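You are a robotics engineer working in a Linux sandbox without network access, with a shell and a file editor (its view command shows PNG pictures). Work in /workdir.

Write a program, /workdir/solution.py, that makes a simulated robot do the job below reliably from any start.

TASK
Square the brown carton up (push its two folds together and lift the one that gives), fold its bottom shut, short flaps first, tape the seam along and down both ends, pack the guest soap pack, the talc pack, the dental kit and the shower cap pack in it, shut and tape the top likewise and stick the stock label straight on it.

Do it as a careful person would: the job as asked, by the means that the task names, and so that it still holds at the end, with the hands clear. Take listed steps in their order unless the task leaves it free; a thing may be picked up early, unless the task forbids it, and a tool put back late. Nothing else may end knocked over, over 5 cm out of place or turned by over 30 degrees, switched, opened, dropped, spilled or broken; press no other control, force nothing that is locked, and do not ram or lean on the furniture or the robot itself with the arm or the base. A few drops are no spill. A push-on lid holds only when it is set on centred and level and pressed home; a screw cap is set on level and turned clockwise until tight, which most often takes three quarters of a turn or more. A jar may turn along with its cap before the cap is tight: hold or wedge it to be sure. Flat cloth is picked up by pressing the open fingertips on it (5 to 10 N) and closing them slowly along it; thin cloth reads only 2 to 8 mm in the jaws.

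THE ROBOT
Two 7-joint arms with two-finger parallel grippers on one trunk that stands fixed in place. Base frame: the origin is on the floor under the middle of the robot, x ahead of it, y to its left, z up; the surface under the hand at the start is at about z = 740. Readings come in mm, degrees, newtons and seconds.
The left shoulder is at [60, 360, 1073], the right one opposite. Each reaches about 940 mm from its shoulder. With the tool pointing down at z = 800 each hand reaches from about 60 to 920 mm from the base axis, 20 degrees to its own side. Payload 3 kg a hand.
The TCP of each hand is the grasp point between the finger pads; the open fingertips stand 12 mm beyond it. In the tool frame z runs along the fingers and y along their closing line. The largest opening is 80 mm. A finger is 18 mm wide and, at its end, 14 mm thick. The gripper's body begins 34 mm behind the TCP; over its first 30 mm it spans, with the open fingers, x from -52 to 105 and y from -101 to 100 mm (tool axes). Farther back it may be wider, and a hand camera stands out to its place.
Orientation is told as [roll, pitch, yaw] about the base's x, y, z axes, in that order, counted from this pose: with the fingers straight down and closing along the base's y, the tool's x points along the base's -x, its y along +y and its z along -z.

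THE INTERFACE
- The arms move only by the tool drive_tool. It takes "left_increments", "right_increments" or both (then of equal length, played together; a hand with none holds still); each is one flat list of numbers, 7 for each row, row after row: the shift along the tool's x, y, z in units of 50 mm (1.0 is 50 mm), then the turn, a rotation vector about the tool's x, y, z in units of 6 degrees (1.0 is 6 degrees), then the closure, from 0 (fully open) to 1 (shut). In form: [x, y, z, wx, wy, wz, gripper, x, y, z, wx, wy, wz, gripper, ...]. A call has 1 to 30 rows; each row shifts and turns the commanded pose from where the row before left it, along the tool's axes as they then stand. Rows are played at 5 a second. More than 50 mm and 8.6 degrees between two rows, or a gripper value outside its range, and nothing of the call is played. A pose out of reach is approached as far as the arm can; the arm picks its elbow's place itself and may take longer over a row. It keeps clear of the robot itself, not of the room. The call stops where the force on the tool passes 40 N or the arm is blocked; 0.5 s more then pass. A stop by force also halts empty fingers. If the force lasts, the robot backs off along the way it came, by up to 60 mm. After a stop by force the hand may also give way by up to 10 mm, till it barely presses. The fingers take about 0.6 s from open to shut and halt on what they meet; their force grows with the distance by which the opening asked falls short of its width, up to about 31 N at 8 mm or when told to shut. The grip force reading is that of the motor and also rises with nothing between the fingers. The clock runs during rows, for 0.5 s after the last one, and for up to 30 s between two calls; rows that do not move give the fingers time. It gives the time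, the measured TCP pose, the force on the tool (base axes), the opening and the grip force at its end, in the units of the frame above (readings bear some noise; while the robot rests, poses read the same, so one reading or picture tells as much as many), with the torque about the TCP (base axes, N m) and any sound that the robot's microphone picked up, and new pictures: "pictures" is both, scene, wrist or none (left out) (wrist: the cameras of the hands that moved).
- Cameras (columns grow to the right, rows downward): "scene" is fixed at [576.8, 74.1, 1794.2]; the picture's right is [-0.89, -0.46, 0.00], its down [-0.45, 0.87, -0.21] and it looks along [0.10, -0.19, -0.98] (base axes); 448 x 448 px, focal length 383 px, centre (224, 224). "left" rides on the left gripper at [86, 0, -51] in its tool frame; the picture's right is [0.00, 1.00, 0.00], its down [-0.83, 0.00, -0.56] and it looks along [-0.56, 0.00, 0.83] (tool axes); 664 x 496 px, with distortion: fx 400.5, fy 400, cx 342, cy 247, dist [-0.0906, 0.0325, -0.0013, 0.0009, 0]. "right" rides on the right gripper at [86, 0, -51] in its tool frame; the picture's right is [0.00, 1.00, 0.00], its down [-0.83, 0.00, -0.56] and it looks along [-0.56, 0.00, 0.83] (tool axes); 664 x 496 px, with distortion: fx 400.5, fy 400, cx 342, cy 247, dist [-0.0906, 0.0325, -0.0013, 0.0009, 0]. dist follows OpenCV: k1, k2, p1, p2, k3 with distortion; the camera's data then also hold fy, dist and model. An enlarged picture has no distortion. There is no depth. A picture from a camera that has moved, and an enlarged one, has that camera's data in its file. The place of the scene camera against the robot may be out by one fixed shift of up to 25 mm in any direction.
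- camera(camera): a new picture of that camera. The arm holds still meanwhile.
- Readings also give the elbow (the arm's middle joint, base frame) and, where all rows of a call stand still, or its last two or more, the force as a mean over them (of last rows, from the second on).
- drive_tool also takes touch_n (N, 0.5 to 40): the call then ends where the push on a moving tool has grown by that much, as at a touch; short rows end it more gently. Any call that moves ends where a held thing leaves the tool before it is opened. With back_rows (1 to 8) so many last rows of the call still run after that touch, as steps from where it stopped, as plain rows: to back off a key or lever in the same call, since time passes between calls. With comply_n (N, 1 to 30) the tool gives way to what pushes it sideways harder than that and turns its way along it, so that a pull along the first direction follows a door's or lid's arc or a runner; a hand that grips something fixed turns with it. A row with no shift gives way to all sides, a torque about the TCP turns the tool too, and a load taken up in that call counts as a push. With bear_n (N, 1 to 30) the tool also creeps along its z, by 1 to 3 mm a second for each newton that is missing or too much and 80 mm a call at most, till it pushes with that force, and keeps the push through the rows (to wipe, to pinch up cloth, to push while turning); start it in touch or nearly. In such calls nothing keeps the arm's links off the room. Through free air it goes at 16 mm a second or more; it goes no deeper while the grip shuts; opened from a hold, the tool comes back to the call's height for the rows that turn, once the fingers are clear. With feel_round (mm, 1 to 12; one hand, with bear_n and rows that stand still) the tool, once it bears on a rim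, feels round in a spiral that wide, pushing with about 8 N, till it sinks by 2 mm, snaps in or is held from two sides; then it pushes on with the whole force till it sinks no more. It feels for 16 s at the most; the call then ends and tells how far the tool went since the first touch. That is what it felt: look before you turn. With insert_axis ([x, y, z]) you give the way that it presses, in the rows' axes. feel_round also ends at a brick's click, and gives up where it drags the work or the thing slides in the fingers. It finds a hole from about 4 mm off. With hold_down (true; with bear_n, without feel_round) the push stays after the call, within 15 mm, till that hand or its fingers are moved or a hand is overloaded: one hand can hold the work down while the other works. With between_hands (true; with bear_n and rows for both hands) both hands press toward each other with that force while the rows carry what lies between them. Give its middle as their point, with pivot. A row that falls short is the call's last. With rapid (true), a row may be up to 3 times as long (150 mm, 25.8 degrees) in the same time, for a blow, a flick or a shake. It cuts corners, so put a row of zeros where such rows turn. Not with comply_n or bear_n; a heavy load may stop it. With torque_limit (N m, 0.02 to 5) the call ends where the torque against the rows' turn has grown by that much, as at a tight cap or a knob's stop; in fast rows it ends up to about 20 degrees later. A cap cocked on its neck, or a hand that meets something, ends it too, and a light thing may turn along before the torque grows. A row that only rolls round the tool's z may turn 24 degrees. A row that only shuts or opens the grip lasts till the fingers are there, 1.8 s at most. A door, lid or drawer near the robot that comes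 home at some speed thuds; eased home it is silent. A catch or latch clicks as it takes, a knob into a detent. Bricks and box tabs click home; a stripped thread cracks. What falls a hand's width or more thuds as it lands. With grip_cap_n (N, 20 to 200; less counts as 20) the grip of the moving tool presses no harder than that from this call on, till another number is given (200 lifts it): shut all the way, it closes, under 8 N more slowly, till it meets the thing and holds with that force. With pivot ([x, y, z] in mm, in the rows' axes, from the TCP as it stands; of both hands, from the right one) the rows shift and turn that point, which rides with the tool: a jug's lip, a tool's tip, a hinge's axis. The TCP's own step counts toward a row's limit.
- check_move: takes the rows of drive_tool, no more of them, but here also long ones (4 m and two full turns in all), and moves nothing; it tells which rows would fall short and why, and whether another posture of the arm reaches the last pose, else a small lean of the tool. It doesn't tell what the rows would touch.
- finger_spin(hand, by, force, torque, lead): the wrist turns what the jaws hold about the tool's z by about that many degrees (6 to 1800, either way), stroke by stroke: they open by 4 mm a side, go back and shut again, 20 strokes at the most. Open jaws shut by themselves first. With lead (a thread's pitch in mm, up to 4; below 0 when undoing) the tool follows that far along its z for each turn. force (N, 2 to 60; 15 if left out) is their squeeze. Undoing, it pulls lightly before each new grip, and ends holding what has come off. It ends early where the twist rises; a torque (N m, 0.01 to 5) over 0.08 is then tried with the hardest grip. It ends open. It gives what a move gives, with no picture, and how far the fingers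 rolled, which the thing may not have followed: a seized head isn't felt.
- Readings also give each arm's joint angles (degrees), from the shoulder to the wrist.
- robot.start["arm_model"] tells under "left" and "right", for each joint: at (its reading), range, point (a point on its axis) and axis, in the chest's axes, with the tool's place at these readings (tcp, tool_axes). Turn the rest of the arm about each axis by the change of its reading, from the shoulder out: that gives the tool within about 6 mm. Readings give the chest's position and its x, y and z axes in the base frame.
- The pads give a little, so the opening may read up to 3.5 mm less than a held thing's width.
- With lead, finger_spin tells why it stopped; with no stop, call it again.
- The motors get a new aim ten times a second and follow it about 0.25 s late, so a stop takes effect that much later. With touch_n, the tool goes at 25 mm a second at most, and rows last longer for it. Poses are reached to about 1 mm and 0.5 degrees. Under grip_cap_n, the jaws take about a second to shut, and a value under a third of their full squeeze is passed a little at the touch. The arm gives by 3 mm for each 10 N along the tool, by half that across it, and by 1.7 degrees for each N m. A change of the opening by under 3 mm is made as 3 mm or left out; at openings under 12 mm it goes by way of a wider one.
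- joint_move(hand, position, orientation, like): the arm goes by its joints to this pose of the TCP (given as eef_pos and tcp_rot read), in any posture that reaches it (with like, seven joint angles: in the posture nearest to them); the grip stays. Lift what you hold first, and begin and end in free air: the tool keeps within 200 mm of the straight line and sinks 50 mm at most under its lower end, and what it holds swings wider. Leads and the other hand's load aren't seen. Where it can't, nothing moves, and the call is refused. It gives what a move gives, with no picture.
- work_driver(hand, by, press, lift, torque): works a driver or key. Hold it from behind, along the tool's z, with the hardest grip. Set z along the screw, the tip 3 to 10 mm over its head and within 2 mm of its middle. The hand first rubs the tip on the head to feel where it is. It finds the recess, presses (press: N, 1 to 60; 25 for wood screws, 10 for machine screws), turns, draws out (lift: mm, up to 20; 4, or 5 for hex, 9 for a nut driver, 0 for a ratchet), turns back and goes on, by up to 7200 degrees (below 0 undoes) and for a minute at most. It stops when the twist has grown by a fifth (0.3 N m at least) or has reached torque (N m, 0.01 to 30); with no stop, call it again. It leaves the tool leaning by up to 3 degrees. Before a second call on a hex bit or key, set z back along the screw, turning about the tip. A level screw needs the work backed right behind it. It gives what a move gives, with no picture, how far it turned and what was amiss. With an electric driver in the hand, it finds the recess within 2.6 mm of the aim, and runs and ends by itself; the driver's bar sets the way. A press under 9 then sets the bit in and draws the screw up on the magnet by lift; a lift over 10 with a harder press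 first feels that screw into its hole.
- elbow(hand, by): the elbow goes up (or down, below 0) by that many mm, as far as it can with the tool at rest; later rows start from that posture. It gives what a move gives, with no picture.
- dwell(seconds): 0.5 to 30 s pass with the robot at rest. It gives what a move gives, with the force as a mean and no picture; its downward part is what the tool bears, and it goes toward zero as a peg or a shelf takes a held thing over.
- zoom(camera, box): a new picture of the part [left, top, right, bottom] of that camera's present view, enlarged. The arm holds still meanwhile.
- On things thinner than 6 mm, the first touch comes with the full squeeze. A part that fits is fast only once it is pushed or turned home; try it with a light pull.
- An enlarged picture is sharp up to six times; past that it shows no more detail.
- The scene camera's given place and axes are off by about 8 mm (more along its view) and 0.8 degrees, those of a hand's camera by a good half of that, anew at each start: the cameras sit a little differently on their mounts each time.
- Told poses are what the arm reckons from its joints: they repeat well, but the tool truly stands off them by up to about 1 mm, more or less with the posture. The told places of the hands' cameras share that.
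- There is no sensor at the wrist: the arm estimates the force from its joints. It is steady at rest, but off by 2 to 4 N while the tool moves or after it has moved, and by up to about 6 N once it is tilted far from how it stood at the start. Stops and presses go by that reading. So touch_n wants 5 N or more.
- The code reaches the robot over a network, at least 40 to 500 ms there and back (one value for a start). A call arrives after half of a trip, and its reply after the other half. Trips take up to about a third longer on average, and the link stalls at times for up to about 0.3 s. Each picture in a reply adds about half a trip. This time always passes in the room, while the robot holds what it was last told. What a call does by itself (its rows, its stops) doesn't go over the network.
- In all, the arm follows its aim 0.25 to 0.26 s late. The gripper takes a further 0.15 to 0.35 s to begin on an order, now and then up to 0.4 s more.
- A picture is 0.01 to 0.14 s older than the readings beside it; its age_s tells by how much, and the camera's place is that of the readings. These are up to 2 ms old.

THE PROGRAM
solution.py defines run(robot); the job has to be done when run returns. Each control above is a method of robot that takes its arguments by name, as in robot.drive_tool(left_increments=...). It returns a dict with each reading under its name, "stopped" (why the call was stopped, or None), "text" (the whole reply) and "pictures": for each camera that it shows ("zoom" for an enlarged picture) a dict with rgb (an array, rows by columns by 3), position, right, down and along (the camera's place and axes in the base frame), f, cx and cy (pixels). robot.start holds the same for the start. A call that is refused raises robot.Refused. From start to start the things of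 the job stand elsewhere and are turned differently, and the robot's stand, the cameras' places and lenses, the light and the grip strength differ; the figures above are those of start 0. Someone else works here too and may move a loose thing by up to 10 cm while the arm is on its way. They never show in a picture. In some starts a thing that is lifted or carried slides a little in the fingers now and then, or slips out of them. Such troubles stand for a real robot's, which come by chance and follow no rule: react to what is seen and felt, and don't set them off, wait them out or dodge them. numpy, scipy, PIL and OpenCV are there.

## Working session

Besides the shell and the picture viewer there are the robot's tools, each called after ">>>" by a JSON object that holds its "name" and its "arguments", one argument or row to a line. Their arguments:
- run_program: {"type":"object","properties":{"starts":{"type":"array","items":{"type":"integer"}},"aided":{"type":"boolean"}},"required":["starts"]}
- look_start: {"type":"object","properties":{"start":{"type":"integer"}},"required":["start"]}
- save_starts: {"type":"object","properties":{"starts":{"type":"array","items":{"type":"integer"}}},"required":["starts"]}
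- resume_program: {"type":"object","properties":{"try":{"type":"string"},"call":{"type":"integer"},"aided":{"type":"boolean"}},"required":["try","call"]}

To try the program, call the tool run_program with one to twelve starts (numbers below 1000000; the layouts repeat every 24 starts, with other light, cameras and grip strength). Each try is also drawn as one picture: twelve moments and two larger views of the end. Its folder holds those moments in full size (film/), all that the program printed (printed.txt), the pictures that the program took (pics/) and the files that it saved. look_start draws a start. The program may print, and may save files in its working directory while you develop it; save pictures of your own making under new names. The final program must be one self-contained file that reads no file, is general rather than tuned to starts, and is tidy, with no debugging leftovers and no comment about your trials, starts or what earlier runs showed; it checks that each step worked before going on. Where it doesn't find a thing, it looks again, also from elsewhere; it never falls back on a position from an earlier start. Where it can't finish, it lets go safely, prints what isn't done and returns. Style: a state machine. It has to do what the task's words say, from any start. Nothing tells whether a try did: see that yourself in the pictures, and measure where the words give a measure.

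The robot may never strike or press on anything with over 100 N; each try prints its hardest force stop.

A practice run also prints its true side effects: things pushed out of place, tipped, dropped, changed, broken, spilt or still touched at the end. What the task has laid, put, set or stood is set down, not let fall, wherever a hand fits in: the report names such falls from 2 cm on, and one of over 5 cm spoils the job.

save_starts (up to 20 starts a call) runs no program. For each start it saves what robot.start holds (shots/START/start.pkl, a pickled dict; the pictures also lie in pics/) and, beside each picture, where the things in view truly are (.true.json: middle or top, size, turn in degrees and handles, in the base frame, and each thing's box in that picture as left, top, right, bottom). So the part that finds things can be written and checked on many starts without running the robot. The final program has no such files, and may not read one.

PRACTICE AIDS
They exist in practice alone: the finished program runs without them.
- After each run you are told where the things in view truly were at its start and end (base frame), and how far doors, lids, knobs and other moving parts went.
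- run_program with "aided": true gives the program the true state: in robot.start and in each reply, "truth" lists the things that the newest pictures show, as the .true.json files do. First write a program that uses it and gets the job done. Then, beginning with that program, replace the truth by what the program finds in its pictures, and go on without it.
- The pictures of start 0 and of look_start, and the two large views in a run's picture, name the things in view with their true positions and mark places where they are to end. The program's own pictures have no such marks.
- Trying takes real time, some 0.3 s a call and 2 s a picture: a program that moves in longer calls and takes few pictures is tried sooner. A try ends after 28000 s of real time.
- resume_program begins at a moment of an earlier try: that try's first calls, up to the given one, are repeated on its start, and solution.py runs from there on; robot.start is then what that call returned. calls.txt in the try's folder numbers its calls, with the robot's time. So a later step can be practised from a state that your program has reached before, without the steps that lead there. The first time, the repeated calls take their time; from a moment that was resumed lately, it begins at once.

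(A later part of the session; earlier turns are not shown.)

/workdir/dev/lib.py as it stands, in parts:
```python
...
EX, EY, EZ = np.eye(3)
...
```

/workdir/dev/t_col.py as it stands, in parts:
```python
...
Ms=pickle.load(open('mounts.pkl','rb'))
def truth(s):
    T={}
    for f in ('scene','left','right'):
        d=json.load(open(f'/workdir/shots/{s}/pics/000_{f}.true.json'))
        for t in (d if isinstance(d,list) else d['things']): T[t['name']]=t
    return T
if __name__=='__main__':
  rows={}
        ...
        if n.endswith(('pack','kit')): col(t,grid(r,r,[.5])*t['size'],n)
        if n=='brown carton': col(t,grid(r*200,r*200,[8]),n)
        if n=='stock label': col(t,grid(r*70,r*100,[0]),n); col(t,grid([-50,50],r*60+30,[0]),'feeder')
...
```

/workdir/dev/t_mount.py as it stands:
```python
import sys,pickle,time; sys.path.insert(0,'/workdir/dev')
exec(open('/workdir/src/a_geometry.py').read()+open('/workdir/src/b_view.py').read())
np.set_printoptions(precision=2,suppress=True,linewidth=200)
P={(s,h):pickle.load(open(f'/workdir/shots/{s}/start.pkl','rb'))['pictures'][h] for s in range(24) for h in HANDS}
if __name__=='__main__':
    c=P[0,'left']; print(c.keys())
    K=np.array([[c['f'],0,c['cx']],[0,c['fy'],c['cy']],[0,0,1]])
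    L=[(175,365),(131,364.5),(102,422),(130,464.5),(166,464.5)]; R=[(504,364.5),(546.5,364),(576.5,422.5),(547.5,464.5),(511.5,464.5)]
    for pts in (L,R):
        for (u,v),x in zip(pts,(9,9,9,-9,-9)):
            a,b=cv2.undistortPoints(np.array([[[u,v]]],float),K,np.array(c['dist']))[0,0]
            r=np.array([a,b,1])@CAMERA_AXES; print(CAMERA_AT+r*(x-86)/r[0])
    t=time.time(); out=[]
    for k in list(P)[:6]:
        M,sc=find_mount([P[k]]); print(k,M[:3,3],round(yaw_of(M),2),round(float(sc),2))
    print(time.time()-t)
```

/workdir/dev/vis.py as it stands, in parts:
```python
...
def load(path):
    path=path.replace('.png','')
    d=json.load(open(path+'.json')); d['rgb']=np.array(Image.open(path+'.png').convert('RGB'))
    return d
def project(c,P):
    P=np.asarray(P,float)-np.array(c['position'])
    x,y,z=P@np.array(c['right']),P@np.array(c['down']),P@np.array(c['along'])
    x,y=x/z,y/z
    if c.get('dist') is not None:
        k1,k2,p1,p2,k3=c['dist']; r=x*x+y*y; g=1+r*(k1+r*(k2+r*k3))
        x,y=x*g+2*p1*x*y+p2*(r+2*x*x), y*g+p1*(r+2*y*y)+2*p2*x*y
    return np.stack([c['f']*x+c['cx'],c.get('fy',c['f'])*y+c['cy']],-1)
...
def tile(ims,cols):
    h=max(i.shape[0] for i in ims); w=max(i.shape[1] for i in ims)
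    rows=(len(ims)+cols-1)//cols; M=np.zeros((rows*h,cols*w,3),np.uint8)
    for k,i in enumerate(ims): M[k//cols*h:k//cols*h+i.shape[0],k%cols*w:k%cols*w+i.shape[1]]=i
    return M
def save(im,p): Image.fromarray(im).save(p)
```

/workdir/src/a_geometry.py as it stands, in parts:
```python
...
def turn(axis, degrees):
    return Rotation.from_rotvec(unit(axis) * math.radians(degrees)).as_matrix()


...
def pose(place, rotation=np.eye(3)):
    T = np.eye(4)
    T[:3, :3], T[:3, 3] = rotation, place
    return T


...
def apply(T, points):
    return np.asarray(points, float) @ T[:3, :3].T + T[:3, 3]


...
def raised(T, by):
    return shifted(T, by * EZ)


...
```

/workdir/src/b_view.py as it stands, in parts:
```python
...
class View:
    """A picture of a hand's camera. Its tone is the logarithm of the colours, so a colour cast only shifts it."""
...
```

View /workdir/dev/m1.png

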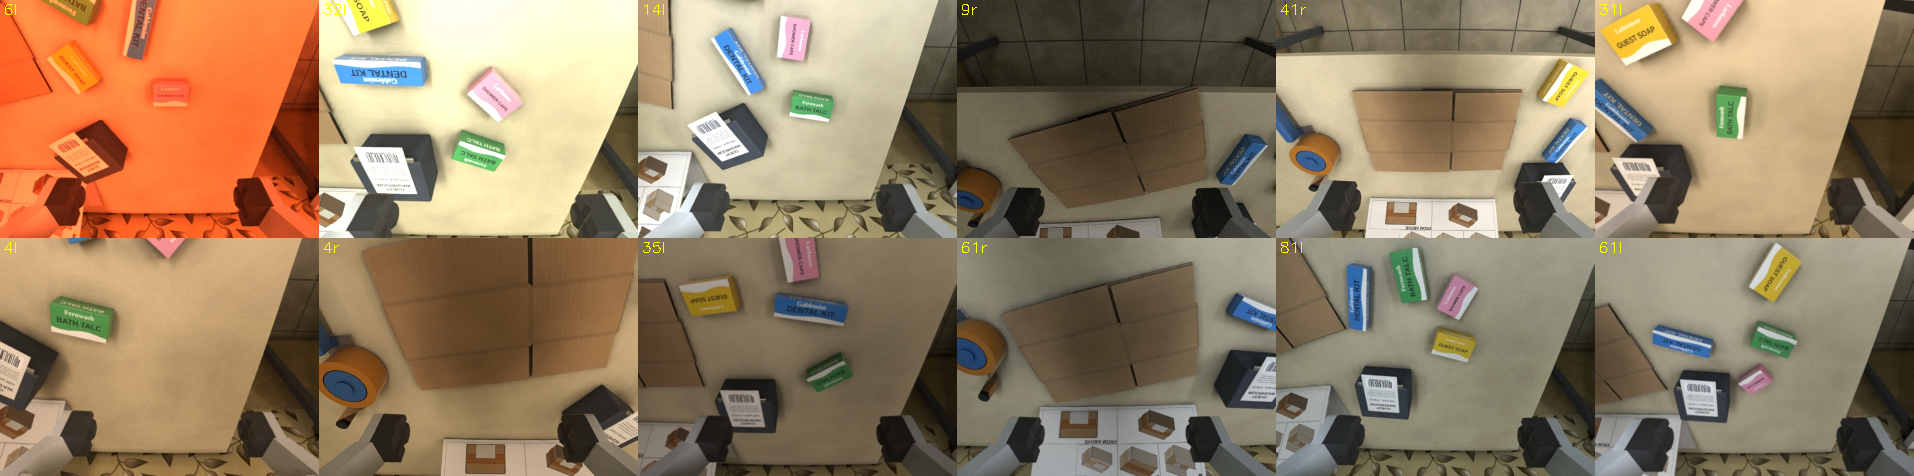

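```bash
cd /workdir/dev; cat > t_geo.py <<'E'
from t_col import *
from vis import load, tile, save
def rectv(v,F,ur,vr,s=3,grid_=10,gain=1.3):
    us=np.arange(ur[0]*s,ur[1]*s)/s; vs=np.arange(vr[1]*s,vr[0]*s,-1)/s
    U,V=np.meshgrid(us,vs); q=v.project(apply(F,np.stack([U,V,0*U],-1))).astype(np.float32)
    im=cv2.convertScaleAbs(cv2.remap(v.rgb,q,None,cv2.INTER_CUBIC),alpha=gain); ov=im.copy()
    for a in range(int(np.ceil(ur[0]/grid_))*grid_,ur[1],grid_):
        x=int((a-ur[0])*s); cv2.line(ov,(x,0),(x,im.shape[0]),(0,255,255) if a%(5*grid_) else (255,0,0),1)
    for a in range(int(np.ceil(vr[0]/grid_))*grid_,vr[1],grid_):
        y=int((vr[1]-a)*s); cv2.line(ov,(0,y),(im.shape[1],y),(0,255,255) if a%(5*grid_) else (255,0,0),1)
    im=cv2.addWeighted(im,.8,ov,.2,0)
    for a in range(int(np.ceil(ur[0]/grid_/2))*grid_*2,ur[1],grid_*2): cv2.putText(im,str(a),(int((a-ur[0])*s)-8,10),0,.35,(255,0,0))
    for a in range(int(np.ceil(vr[0]/grid_/2))*grid_*2,vr[1],grid_*2): cv2.putText(im,str(a),(0,int((vr[1]-a)*s)+4),0,.35,(255,0,0))
    return im
if __name__=='__main__':
    c=load('/workdir/runs/043_start6/pics/322_right'); v=View(c,Ms[6,'right'],56); print(Ms[6,'right'][:3,3],Ms[6,'left'][:3,3])
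    G=pose([713,-503,740],turn(EZ,5))
    i1=rectv(v,raised(G,53),(-130,170),(-80,80),s=2.5)
    c=load('/workdir/runs/039_start6/pics/359_left'); v=View(c,Ms[6,'left'],80)
    i2=rectv(v,pose([818,93,815],turn(EZ,29)),(-90,100),(-80,80),s=2.5,gain=1)
    T=truth(4); t=T['brown carton']; v=View(P[4,'right'],Ms[4,'right'])
    i3=rectv(v,pose([*t['centre'][:2],751],turn(EZ,t['yaw'])),(-130,280),(-140,140),s=1.8)
    T=truth(11); t=T['brown carton']; v=View(P[11,'right'],Ms[11,'right'])
    i4=rectv(v,pose([*t['centre'][:2],751],turn(EZ,t['yaw'])),(-130,280),(-140,140),s=1.8)
    save(tile([i1,i2,i3,i4],2),'m1.png')
E
python3 t_geo.py
```

```text
[ -0.3  -1.8 -13.6] [ 2.8 -1.2  0.1]
```

View /workdir/dev/m1.png

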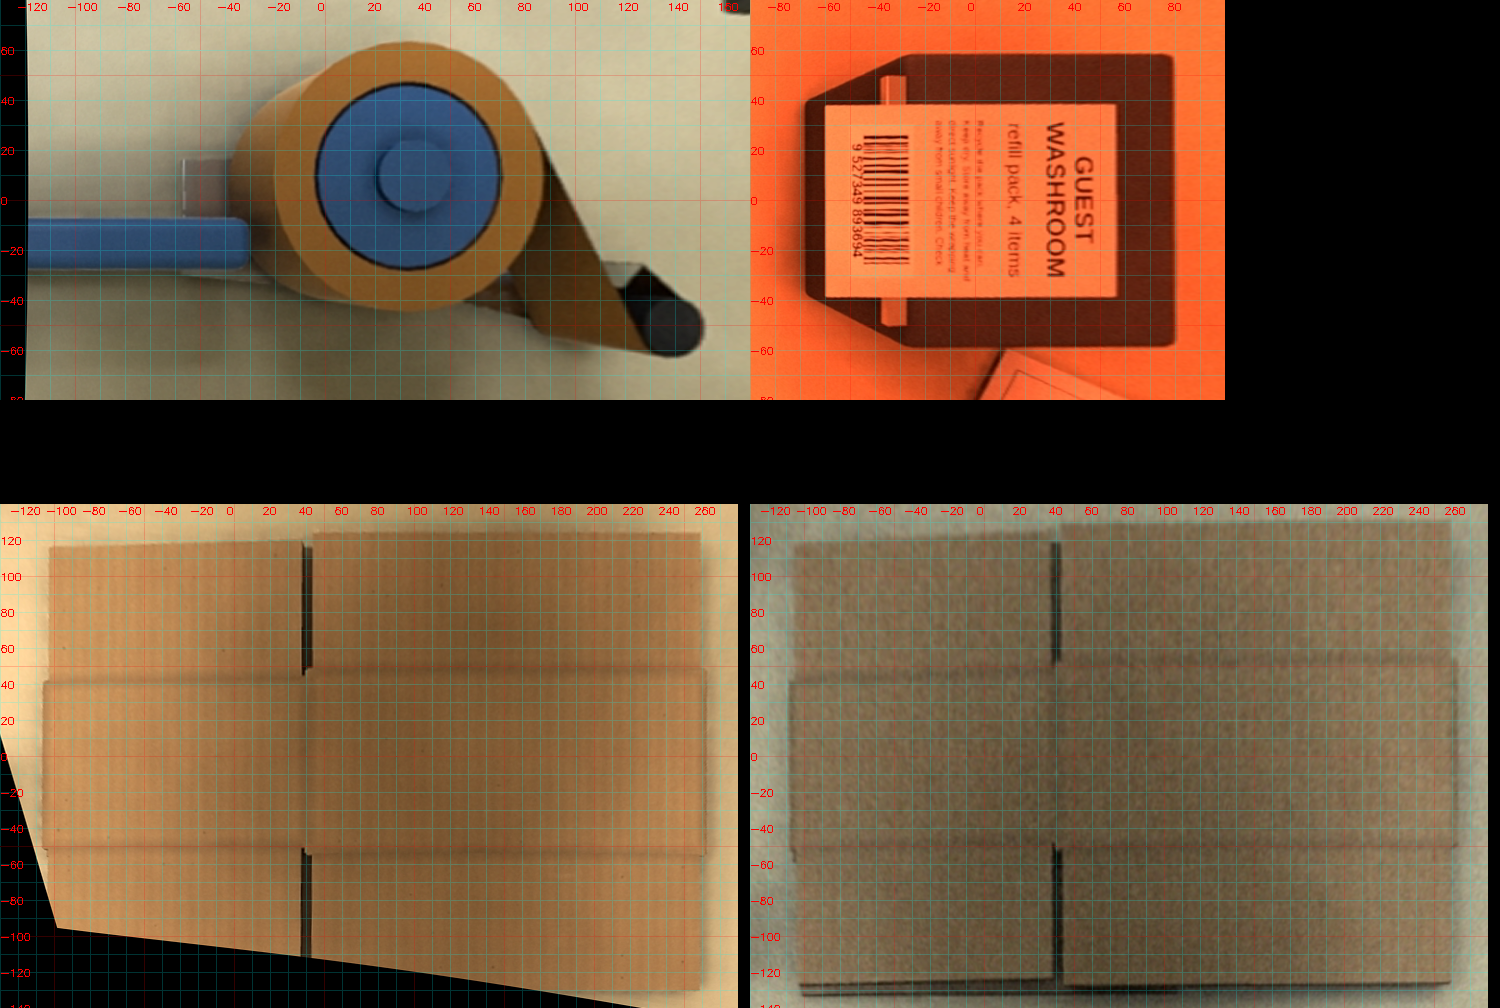

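```bash
cd /workdir; ls; ls src dev; cat src/a_geometry.py src/b_view.py
```

```text
dev
pics
runs
shots
solution.py
src
start0
dev:
base0.py
dbg.py
e1.py
e10.py
e11.py
e12.py
e13.py
e14.py
e15.py
e16.py
e17.py
e18.py
e19.py
e2.py
e20.py
e21.py
e22.py
e23.py
e24.py
e25.py
e26.py
e27.py
e28.py
e29.py
e3.py
e30.py
e31.py
e32.py
e33.py
e4.py
e5.py
e6.py
e7.py
e8.py
e9.py
gun.py
kin.py
last.py
lay.py
lib.py
m1.png
m2.png
mk.sh
mont.py
mounts.pkl
ortho.py
pv.py
r_000_left.png
r_000_right.png
r_000_scene.png
r_001_right.png
r_002_zoom.png
r_003_right.png
r_003_zoom.png
r_004_right.png
r_005_right.png
r_006_right.png
r_008_right.png
r_011_right.png
r_012_left.png
r_013_left.png
r_014_left.png
r_017_left.png
r_018_right.png
r_018_scene.png
r_019_left.png
r_020_left.png
steps.py
t_col.py
t_geo.py
t_mount.py
t_mount2.py
vis.py

src:
a_geometry.py
b_view.py
"""Squares a flat carton, tapes its bottom, packs it, tapes its top and labels it, with two arms."""
import itertools
import math

import cv2
import numpy as np
from scipy.spatial.transform import Rotation

EX, EY, EZ = np.eye(3)
DOWN = np.diag([-1.0, 1.0, -1.0])
HANDS = ("left", "right")
SIDE = {"left": 1, "right": -1}
SHOULDER = {"left": np.array([60.0, 360.0, 1073.0]), "right": np.array([60.0, -360.0, 1073.0])}
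TABLE = 740.0


class Trouble(Exception):
    """A step did not work, and trying again has not helped."""


# ---------------------------------------------------------------- geometry

def sin(degrees):
    return np.sin(np.radians(degrees))


def cos(degrees):
    return np.cos(np.radians(degrees))


def wrap(degrees, period=360):
    return (degrees + period / 2) % period - period / 2


def unit(v):
    return np.asarray(v, float) / np.linalg.norm(v)


def turn(axis, degrees):
    return Rotation.from_rotvec(unit(axis) * math.radians(degrees)).as_matrix()


def axes(z, x):
    """Tool axes with the fingers along z and the camera's side as near to x as may be."""
    z = unit(z)
    x = unit(np.asarray(x, float) - z * np.dot(z, x))
    return np.column_stack([x, np.cross(z, x), z])


def pose(place, rotation=np.eye(3)):
    T = np.eye(4)
    T[:3, :3], T[:3, 3] = rotation, place
    return T


def tip_pose(place, rotation, tip):
    """The pose that brings the point tip of the tool to place."""
    return pose(np.asarray(place, float) - rotation @ tip, rotation)


def on_table(x, y, yaw):
    return pose([x, y, TABLE], turn(EZ, yaw))


def yaw_of(T):
    return math.degrees(math.atan2(T[1, 0], T[0, 0]))


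def inverse(T):
    return pose(-T[:3, :3].T @ T[:3, 3], T[:3, :3].T)


def apply(T, points):
    return np.asarray(points, float) @ T[:3, :3].T + T[:3, 3]


def shifted(T, by):
    return pose(T[:3, 3] + by, T[:3, :3])


def raised(T, by):
    return shifted(T, by * EZ)


def gap(A, B):
    """Distance and angle between two poses."""
    return (np.linalg.norm(A[:3, 3] - B[:3, 3]),
            math.degrees(Rotation.from_matrix(A[:3, :3].T @ B[:3, :3]).magnitude()))


def blend(A, B, share):
    twist = Rotation.from_matrix(A[:3, :3].T @ B[:3, :3]).as_rotvec()
    return pose(A[:3, 3] + share * (B[:3, 3] - A[:3, 3]), A[:3, :3] @ Rotation.from_rotvec(twist * share).as_matrix())


def grid(*ranges):
    return np.array(list(itertools.product(*ranges)), float)


# ---------------------------------------------------------------- pictures

CAMERA_AT = np.array([86.0, 0.0, -51.0])
CAMERA_AXES = np.array([EY, unit([-0.83, 0, -0.56]), unit([-0.56, 0, 0.83])])
PAD = np.array([[9, 41.0, 11.8], [9, 50.8, 11.7], [9, 50.7, -4.1], [-9, 50.3, -4.1], [-9, 42.0, -3.9]])


class Edges:
    """The edges of a model, cut into pieces of three points each."""

    def __init__(self, segments, piece=20.0):
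        points, ways = [], []
        for a, b in np.asarray(segments, float):
            count = max(1, round(np.linalg.norm(b - a) / piece))
            shares = (np.arange(3 * count) + 0.5) / (3 * count)
            points += list(a + np.outer(shares, b - a))
            ways += [unit(b - a)] * (3 * count)
        self.points, self.ways = np.array(points), np.array(ways)


class View:
    """A picture of a hand's camera. Its tone is the logarithm of the colours, so a colour cast only shifts it."""

    def __init__(self, picture, mount=np.eye(4), opening=80.0):
        told = pose(picture["position"], np.column_stack([picture[k] for k in ("right", "down", "along")]))
        self.pose = told @ mount
        self.place = self.pose[:3, 3]
        self.rgb = picture["rgb"]
        self.focus = np.array([picture["f"], picture["fy"]])
        self.centre = np.array([picture["cx"], picture["cy"]]) - 0.5
        self.distortion = picture["dist"]
        self.tone = np.log(cv2.GaussianBlur(self.rgb.astype(np.float32), (0, 0), 0.8) + 12)
        self.clear = np.ones(self.rgb.shape[:2], np.float32)
        self.smooth = {}
        if opening is not None:
            self.hide_fingers(told @ inverse(pose(CAMERA_AT, CAMERA_AXES.T)), opening)

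    def hide_fingers(self, tool, opening):
        for side in (-1, 1):
            corners = [[x, side * (opening / 2 + y), z] for x in (-12, 12)
                       for y, z in ((-2, 14), (16, 14), (-2, -10), (19, -10), (10, -40), (36, -40))]
            self.hide(apply(tool, corners))

    def hide(self, points):
        """Leaves out what lies behind the hull of these points."""
        outline = cv2.convexHull(np.round(self.project(points)).clip(-5000, 5000).astype(np.int32))
        cv2.fillConvexPoly(self.clear, outline, 0.0)

    def project(self, points):
        local = (np.asarray(points, float) - self.place) @ self.pose[:3, :3]
        depth = np.maximum(local[..., 2], 5.0)
        x, y = local[..., 0] / depth, local[..., 1] / depth
        k1, k2, p1, p2, k3 = self.distortion
        r = np.minimum(x * x + y * y, 2.0)
        gain = 1 + r * (k1 + r * (k2 + r * k3))
        return np.stack([x * gain + 2 * p1 * x * y + p2 * (r + 2 * x * x),
                         y * gain + 2 * p2 * x * y + p1 * (r + 2 * y * y)], -1) * self.focus + self.centre

    @staticmethod
    def sample(image, pixels):
        """The image at these pixels (rows by columns by 2); zero outside it."""
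        return cv2.remap(image, pixels.astype(np.float32), None, cv2.INTER_LINEAR)

    def steps(self, points, ways, width):
        """For each piece of each of several placed models: the step in tone across it, and whether it is in view."""
        if width not in self.smooth:
            self.smooth[width] = cv2.GaussianBlur(self.tone, (0, 0), width / 2)
        pixels = self.project(points)
        along = self.project(points + ways) - pixels
        across = along[..., ::-1] * (width, -width) / (np.linalg.norm(along, axis=-1, keepdims=True) + 1e-9)
        step = self.sample(self.smooth[width], pixels + across) - self.sample(self.smooth[width], pixels - across)
        seen = np.minimum(self.sample(self.clear, pixels + across), self.sample(self.clear, pixels - across))
        return (step.reshape(len(points), -1, 3, 3).mean(axis=2),
                seen.reshape(len(points), -1, 3).min(axis=2) > 0.99)


def find_mount(pictures):
    """How a hand's camera truly sits against its told place, from the pads of the open fingers in its pictures."""
    local = dict(position=CAMERA_AT, right=CAMERA_AXES[0], down=CAMERA_AXES[1], along=CAMERA_AXES[2])
    views = [View({**picture, **local}, opening=None) for picture in pictures]
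    mirrored = (PAD * (1, -1, 1))[::-1]
    edges = Edges([pair for pad in (PAD, mirrored) for pair in zip(pad, pad[1:])], piece=6)
    points, ways = (edges.points - CAMERA_AT) @ CAMERA_AXES.T, edges.ways @ CAMERA_AXES.T
    best = np.zeros(4)
    for reach, count, roll, width in ((13.5, 19, 0, 6), (1.8, 7, 1.2, 3), (0.6, 7, 0.5, 1.5), (0.2, 5, 0.2, 1.5)):
        span = np.linspace(-reach, reach, count)
        tries = best + grid(span, span, span, np.unique(np.linspace(-roll, roll, 5)))
        rolls = Rotation.from_euler("z", tries[:, 3:], degrees=True).as_matrix()
        placed = (points - tries[:, None, :3]) @ rolls @ CAMERA_AXES + CAMERA_AT
        score = sum(np.tanh(2 * view.steps(placed, ways @ rolls @ CAMERA_AXES, width)[0].mean(axis=2)).mean(axis=1)
                    for view in views)
        best = tries[np.argmax(score)]
    return pose(best[:3], turn(EZ, best[3])), score.max() / len(views)
```

```bash
cd /workdir/dev; cat lib.py dbg.py mk.sh; cat steps.py gun.py
```

```text
import math
import numpy as np
import cv2
from scipy.spatial.transform import Rotation as Rot

DOWN = np.diag([-1.0, 1.0, -1.0])
HANDS = ("left", "right")
EX, EY, EZ = np.eye(3)
SIDE = {"left": 1, "right": -1}
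SHOULDER = {"left": np.array([60.0, 360, 1073]), "right": np.array([60.0, -360, 1073])}
CAM_AT = np.array([86.0, 0.0, -51.0])


def unit(v):
    v = np.asarray(v, float)
    return v / np.linalg.norm(v)


def turn(axis, degrees):
    return Rot.from_rotvec(unit(axis) * math.radians(degrees)).as_matrix()


def pose(p, R=np.eye(3)):
    T = np.eye(4)
    T[:3, :3], T[:3, 3] = R, p
    return T


def inv(T):
    return pose(-T[:3, :3].T @ T[:3, 3], T[:3, :3].T)


def apply(T, points):
    return np.asarray(points, float) @ T[:3, :3].T + T[:3, 3]


def shifted(T, d):
    return pose(T[:3, 3] + np.asarray(d, float), T[:3, :3])


def rpy(r, p, y):
    return Rot.from_euler("xyz", [r, p, y], degrees=True).as_matrix() @ DOWN


def to_rpy(R):
    return Rot.from_matrix(R @ DOWN.T).as_euler("xyz", degrees=True)


def axes(z, x):
    """Tool axes with the fingers along z and the camera's side as near to x as may be."""
    z = unit(z)
    x = unit(np.asarray(x, float) - z * np.dot(z, x))
    return np.column_stack([x, np.cross(z, x), z])


def gap(A, B):
    return (np.linalg.norm(A[:3, 3] - B[:3, 3]),
            math.degrees(Rot.from_matrix(A[:3, :3].T @ B[:3, :3]).magnitude()))


def blend(A, B, s):
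    rv = Rot.from_matrix(A[:3, :3].T @ B[:3, :3]).as_rotvec()
    return pose(A[:3, 3] + s * (B[:3, 3] - A[:3, 3]), A[:3, :3] @ Rot.from_rotvec(rv * s).as_matrix())


def tilt_and_twist(T, hand):
    """The tool's lean from straight down (a rotation vector) and its twist, unwrapped to suit the last joint."""
    side = SIDE[hand]
    lean = np.cross(-EZ, T[:3, 2])
    lean = lean / max(np.linalg.norm(lean), 1e-9) * math.acos(np.clip(-T[2, 2], -1, 1))
    flat = Rot.from_rotvec(-lean).as_matrix() @ T[:3, :3] @ DOWN.T
    twist = math.degrees(math.atan2(flat[1, 0], flat[0, 0]))
    wrist = T[:3, 3] - 210 * T[:3, 2] - SHOULDER[hand]
    across = unit([-wrist[1], wrist[0], 0])
    sideways = math.degrees(lean @ np.cross(EZ, across))
    middle = math.degrees(math.atan2(wrist[1], wrist[0])) - 45 * side + sideways
    return lean, middle + (twist - middle + 180) % 360 - 180


def glide(A, B, hand):
    """The way from pose A to pose B, as a function of a share from 0 to 1."""
    (lean_a, twist_a), (lean_b, twist_b) = tilt_and_twist(A, hand), tilt_and_twist(B, hand)
    if gap(A, B)[1] < 30:
        return lambda s: blend(A, B, s)
    return lambda s: pose(A[:3, 3] + s * (B[:3, 3] - A[:3, 3]),
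                          Rot.from_rotvec(lean_a + s * (lean_b - lean_a)).as_matrix()
                          @ turn(EZ, twist_a + s * (twist_b - twist_a)) @ DOWN)


def camera_pose(place, target, down):
    """Tool pose that puts the hand's camera at place, looking at target."""
    along = unit(np.asarray(target, float) - place)
    down = unit(np.asarray(down, float) - along * np.dot(along, down))
    mount = np.column_stack([EY, unit([-0.83, 0, -0.56]), unit([-0.56, 0, 0.83])])
    R = np.column_stack([np.cross(down, along), down, along]) @ mount.T
    return pose(np.asarray(place, float) - R @ CAM_AT, R)


class Arms:
    def __init__(self, robot):
        self.robot = robot
        self.now = robot.start
        self.aim = {h: self.at(h) for h in HANDS}
        self.grip = {h: 0.0 if self.opening(h) > 78 else (1.0 if self.now[h + "_grip_force"] > 10 else 1 - self.opening(h) / 80) for h in HANDS}

    def at(self, hand):
        return pose(self.now[hand + "_eef_pos"], rpy(*self.now[hand + "_tcp_rot"]))

    def opening(self, hand):
        return self.now[hand + "_opening"]

    def force(self, hand):
        return np.array(self.now.get(hand + "_mean force", self.now[hand + "_contact_force"]), float)

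    def rows(self, hand, path):
        out, last = [], self.aim[hand]
        for T, closure in path:
            step = inv(last) @ T
            out += list(step[:3, 3] / 50) + list(np.degrees(Rot.from_matrix(step[:3, :3]).as_rotvec()) / 6) + [closure]
            last = T
        return [float(v) for v in out]

    def play(self, paths, pictures=None, **options):
        n = len(next(iter(paths.values())))
        for first in range(0, n, 30):
            part = {h: p[first:first + 30] for h, p in paths.items()}
            call = {h + "_increments": self.rows(h, p) for h, p in part.items()}
            if pictures and first + 30 >= n:
                call["pictures"] = pictures
            self.now = self.robot.drive_tool(**call, **options)
            short = "hand out of reach" in self.now["text"]
            for h, p in part.items():
                self.aim[h], self.grip[h] = p[-1]
                if self.now["stopped"] or "bear_n" in options or "comply_n" in options or short:
                    self.aim[h] = self.at(h)
            if self.now["stopped"] or short:
                break
        return self.now

    def go(self, left=None, right=None, step=40.0, spin=8.0, grip=None, rest=0, **options):
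        goals = {h: (g if isinstance(g, list) else [g]) for h, g in zip(HANDS, (left, right)) if g is not None}
        grip = grip or {}
        paths = {h: [] for h in goals}
        last = {h: self.aim[h] for h in goals}
        for k in range(max(len(g) for g in goals.values())):
            to = {h: g[min(k, len(g) - 1)] for h, g in goals.items()}
            ways = {h: glide(last[h], to[h], h) for h in goals}
            parts = [gap(way(i / 6), way((i + 1) / 6)) for way in ways.values() for i in range(6)]
            n = max(1, *(math.ceil(6 * max(d / step, a / spin) - 1e-6) for d, a in parts))
            for h in goals:
                paths[h] += [(ways[h]((i + 1) / n), grip.get(h, self.grip[h])) for i in range(n)]
            last = to
        for h in goals:
            paths[h] += [paths[h][-1]] * rest
        return self.play(paths, **options)

    def jaws(self, hand, width, rest=2, **options):
        return self.go(**{hand: self.aim[hand]}, grip={hand: 1 - width / 80}, rest=rest, **options)
np.set_printoptions(precision=1, suppress=True, linewidth=200)
def st(a, tag='', hands=HANDS):
    s=f"[{tag}] t={a.now['time_s']}"
    for h in hands:
        s+=f" {h[0].upper()}: p={np.array(a.now[h+'_eef_pos'])} e={a.at(h)[:3,3]-a.aim[h][:3,3]} F={a.force(h)} o={a.opening(h)}"
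    if a.now['stopped']: s+=' STOP '+str(a.now['stopped'])[:90]
    print(s)
def truth(r): return {t['name'].replace('brown carton ',''):t for t in r.get('truth',[])}
def cst(r):
    T=truth(r); s='   '
    for n,t in T.items():
        if 'now' in t: s+=f"{''.join(w[:2] for w in n.split())}={t['now']:g} "
    if 'brown carton' in T:
        t=T['brown carton']; s+=f"C={t['centre']} yaw={t['yaw']} tilt={t['tilt']}"
    print(s)
_play=Arms.play
def _p(self,paths,pictures=None,**o):
    want={h:p[-1][0] for h,p in paths.items()}
    r=_play(self,paths,pictures,**o)
    extra=[l for l in r['text'].split('\n') if not l.startswith(('time_s','left_','right_','chest','left joints','right joints','stopped in row','stops so far','hardest press'))]
    if extra: print('     TEXT',' / '.join(extra)[:300])
    for h in want:
        d,g=gap(want[h],self.at(h))
        if h+' hand out of reach' in r['text']: print('     SHORT',h,round(d),round(g),r[h+'_joint angles'])
    return r
Arms.play=_p
def wall(r):
    T=truth(r); t=T.get('left wall') or T.get('right wall') or {}
    c=T.get('brown carton',{})
    print('      wall',t.get('now'),'back',T.get('back wall',{}).get('now'),c.get('centre'),c.get('yaw'),c.get('tilt'))
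sin=lambda d: math.sin(math.radians(d)); cos=lambda d: math.cos(math.radians(d))
def names(r): print('     things:',[ (t['name'],t.get('centre'),t.get('size')) for t in r.get('truth',[]) if 'tape' in t['name']])
def flaps(r):
    T=truth(r); s='      '
    for n,t in sorted(T.items()):
        if 'now' in t: s+=f"{''.join(w[0] for w in n.split())}={t['now']:g} "
    c=T.get('brown carton',{}); print(s,c.get('centre'),c.get('yaw'),c.get('tilt'))
_play2=Arms.play
def _p2(self,paths,pictures=None,**o):
    r=_play2(self,paths,pictures,**o)
    if STRICT and ('out of reach' in r['text'] or (r['stopped'] and 'touch_n' not in o)): print('ABORT',r['stopped']); raise SystemExit
    return r
STRICT=True
Arms.play=_p2
#!/bin/bash
cd /workdir; cat dev/lib.py dev/dbg.py "$@" > solution.py
SZ={'guest soap pack':(84,54,32),'talc pack':(88,48,34),'dental kit':(125,36,28),'shower cap pack':(70,50,28)}
def packs(r): print('     ',[(t['name'][:6],t['centre'],t['yaw'],t['tilt']) for t in r['truth'] if t['name'] in SZ])
def short(a,O,first,to):
    O=np.array(O,float)
    def hand(h,ang,rho,off=12):
        n=-EY*SIDE[h]
        t=np.interp(ang,[135,165],[25,12])
        R=axes(n*sin(t)-EZ*cos(t),-EX)
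        tip=np.array([0,47*np.sign(R[:,1]@n),8])
        p=O-110*n+rho*(n*sin(ang)+EZ*cos(ang))+off*(-n*cos(ang)+EZ*sin(ang))
        return pose(p-R@tip,R)
    rho=lambda t: np.interp(t,[-40,0,60,90,135],[68,58,48,42,36])
    a.go(**{h:shifted(hand(h,first,68,25),[0,SIDE[h]*10,100]) for h in HANDS},grip={'left':0,'right':0})
    a.go(**{h:hand(h,first,68,25) for h in HANDS},step=25); st(a,'ready')
    last=first
    for t in to:
        a.go(**{h:[hand(h,s,rho(s)) for s in np.linspace(last,t,7)[1:]] for h in HANDS},step=10,rest=3,pictures='scene'); st(a,t); flaps(a.now); last=t
    a.go(**{h:[hand(h,s,rho(s)) for s in np.linspace(last,40,7)[1:]] for h in HANDS},step=15); 
    a.go(**{h:shifted(a.aim[h],[0,SIDE[h]*60,130]) for h in HANDS},pictures='scene'); flaps(a.now)
def long(a,O,first,to):
    O=np.array(O,float)
    def hand(h,ang,rho,off):
        n=-EY*SIDE[h]; t=40
        R=axes(n*sin(t)-EZ*cos(t),-n-EZ*.5)
        p=O-75*n+rho*(n*sin(ang)+EZ*cos(ang))+off*(-n*cos(ang)+EZ*sin(ang))
        return pose(p-R@[0,0,4],R)
    a.go(**{h:[shifted(hand(h,first,68,25),[0,SIDE[h]*25,100]),shifted(hand(h,first,68,25),[0,SIDE[h]*25,0])] for h in HANDS},grip={'left':.2,'right':.2}); st(a,'in')
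    last=first
    for t in to:
        a.go(**{h:[hand(h,s,np.interp(s,[-40,0,80],[68,62,45]),14) for s in np.linspace(last,t,7)[1:]] for h in HANDS},step=12,rest=3,pictures='scene'); st(a,t); flaps(a.now); last=t
    a.go(**{h:[hand(h,s,50,14) for s in (70,50,30,10)] for h in HANDS},step=15,rest=2,pictures='scene'); st(a,'back'); flaps(a.now)
    a.go(**{h:shifted(a.aim[h],[0,SIDE[h]*150,80]) for h in HANDS})
def tape(a,G,cx,cy,Z):
    g=lambda x,z,p: gun(cx+x,Z+z,p,cy)
    def pr(x,z,t,psi,F):
        n=np.array([cos(t),sin(t)]); s=np.array([cos(psi+10.7),-sin(psi+10.7)]); p=np.array([s[1],-s[0]])
        d=(np.outer(s,s)/3+np.outer(p,p)/.75)@n*F
        return g(x-d[0],z-d[1],psi)
    a.go(right=shifted(G@H,[0,0,200]),grip={'right':.3})
    a.go(right=G@H,step=25,rest=2)
    a.jaws('right',0); st(a,'grasp')
    a.go(right=shifted(G@H,[0,0,280]),step=25)
    a.go(right=[shifted(g(190,110,90),[0,-160,0]),g(170,40,90),g(141,-55,90)],step=30,rest=3); tq(a,'near')
    a.go(right=pr(126.5,-55,0,90,6),step=4,rest=2); tq(a,'on')
    a.go(right=[pr(126.5,z,0,90,6) for z in (-30,-8)],step=5,rest=2); tq(a,'wall')
    a.go(right=[pr(106+20.5*cos(t),-8+20.5*sin(t),t,90-t/9,np.interp(t,[0,45,90],[6,7,11])) for t in range(10,91,10)],step=4,rest=2); tq(a,f'round')
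    a.go(right=pr(31,12.5,90,80,11),step=8,rest=2); tq(a,'top')
    R=axes([0,-sin(45),-cos(45)],EY)
    side=lambda z: pose(np.array([cx+21,cy+55,Z+z])-R@[0,0,4],R)
    a.go(left=[shifted(a.aim['left'],[-10,0,40]),shifted(a.aim['left'],[-10,150,80]),shifted(side(39),[0,40,20]),side(24)],grip={'left':0})
    a.go(left=side(5),step=5,rest=2); tq(a,'left on')
    for x,p,F in ((-19,65,9),(-69,48,7),(-106,38,7)):
        a.go(right=pr(x,12.5,90,p,F),step=8,spin=3,rest=2); tq(a,f'top {x}')
    a.go(right=[g(-119,4,36),g(-128,-6,34),g(-129,-19,32)],step=4,spin=3,rest=2); tq(a,'rim')
    for z in (-21,-41,-59):
        a.go(right=pr(-126.5,z,180,32,7),step=5,rest=2); tq(a,f'z {z}')
    for p in (42,46,50,54):
        r=a.go(right=pr(-126.5-max(0,p-51)*.4,-59,180,p,5),spin=2,rest=2); tq(a,f'psi {p}')
        if 'snap' in r['text']: break
    a.go(right=g(-160,-59,p),step=8,rest=2); tq(a,'away'); print(a.now['right_joint angles'])
    a.go(left=[shifted(a.aim['left'],[0,0,40]),shifted(a.aim['left'],[0,200,100])])
    a.go(right=[g(-170,60,60),shifted(g(-170,100,60),[0,-160,0]),shifted(G@H,[0,0,250])])
    a.go(right=[shifted(G@H,[0,0,30])])
    a.go(right=shifted(G@H,[0,0,0]),step=6,rest=2); st(a,'down')
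    a.jaws('right',56); a.go(right=shifted(G@H,[0,0,250]),pictures='scene'); flaps(a.now); names(a.now)
ROLLER=np.array([141,-50,0.])
H=pose([-32,-17.5,2],DOWN)
def gun(x,z,psi,y=-170):
    R=np.c_[[cos(psi),0,-sin(psi)],[sin(psi),0,cos(psi)],[0,-1,0]]
    return pose(np.array([x,y,z])-R@ROLLER,R)@H
def tq(a,tag):
    n=a.now; print(f"{tag:>10} F={a.force('right')} Ty={n['right_torque'][1]:.2f} e={a.at('right')[:3,3]-a.aim['right'][:3,3]} o={a.opening('right')} LF={a.force('left')}", n['stopped'] or '')
def pressed(x,z,t,psi,F):
    """roller centre x,z; surface normal at angle t from +x toward +z"""
    n=np.array([cos(t),sin(t)]); s=np.array([cos(psi+10.7),-sin(psi+10.7)]); p=np.array([s[1],-s[0]])
    d=(np.outer(s,s)/3+np.outer(p,p)/.75)@n*F
    return gun(x-d[0],z-d[1],psi)
```

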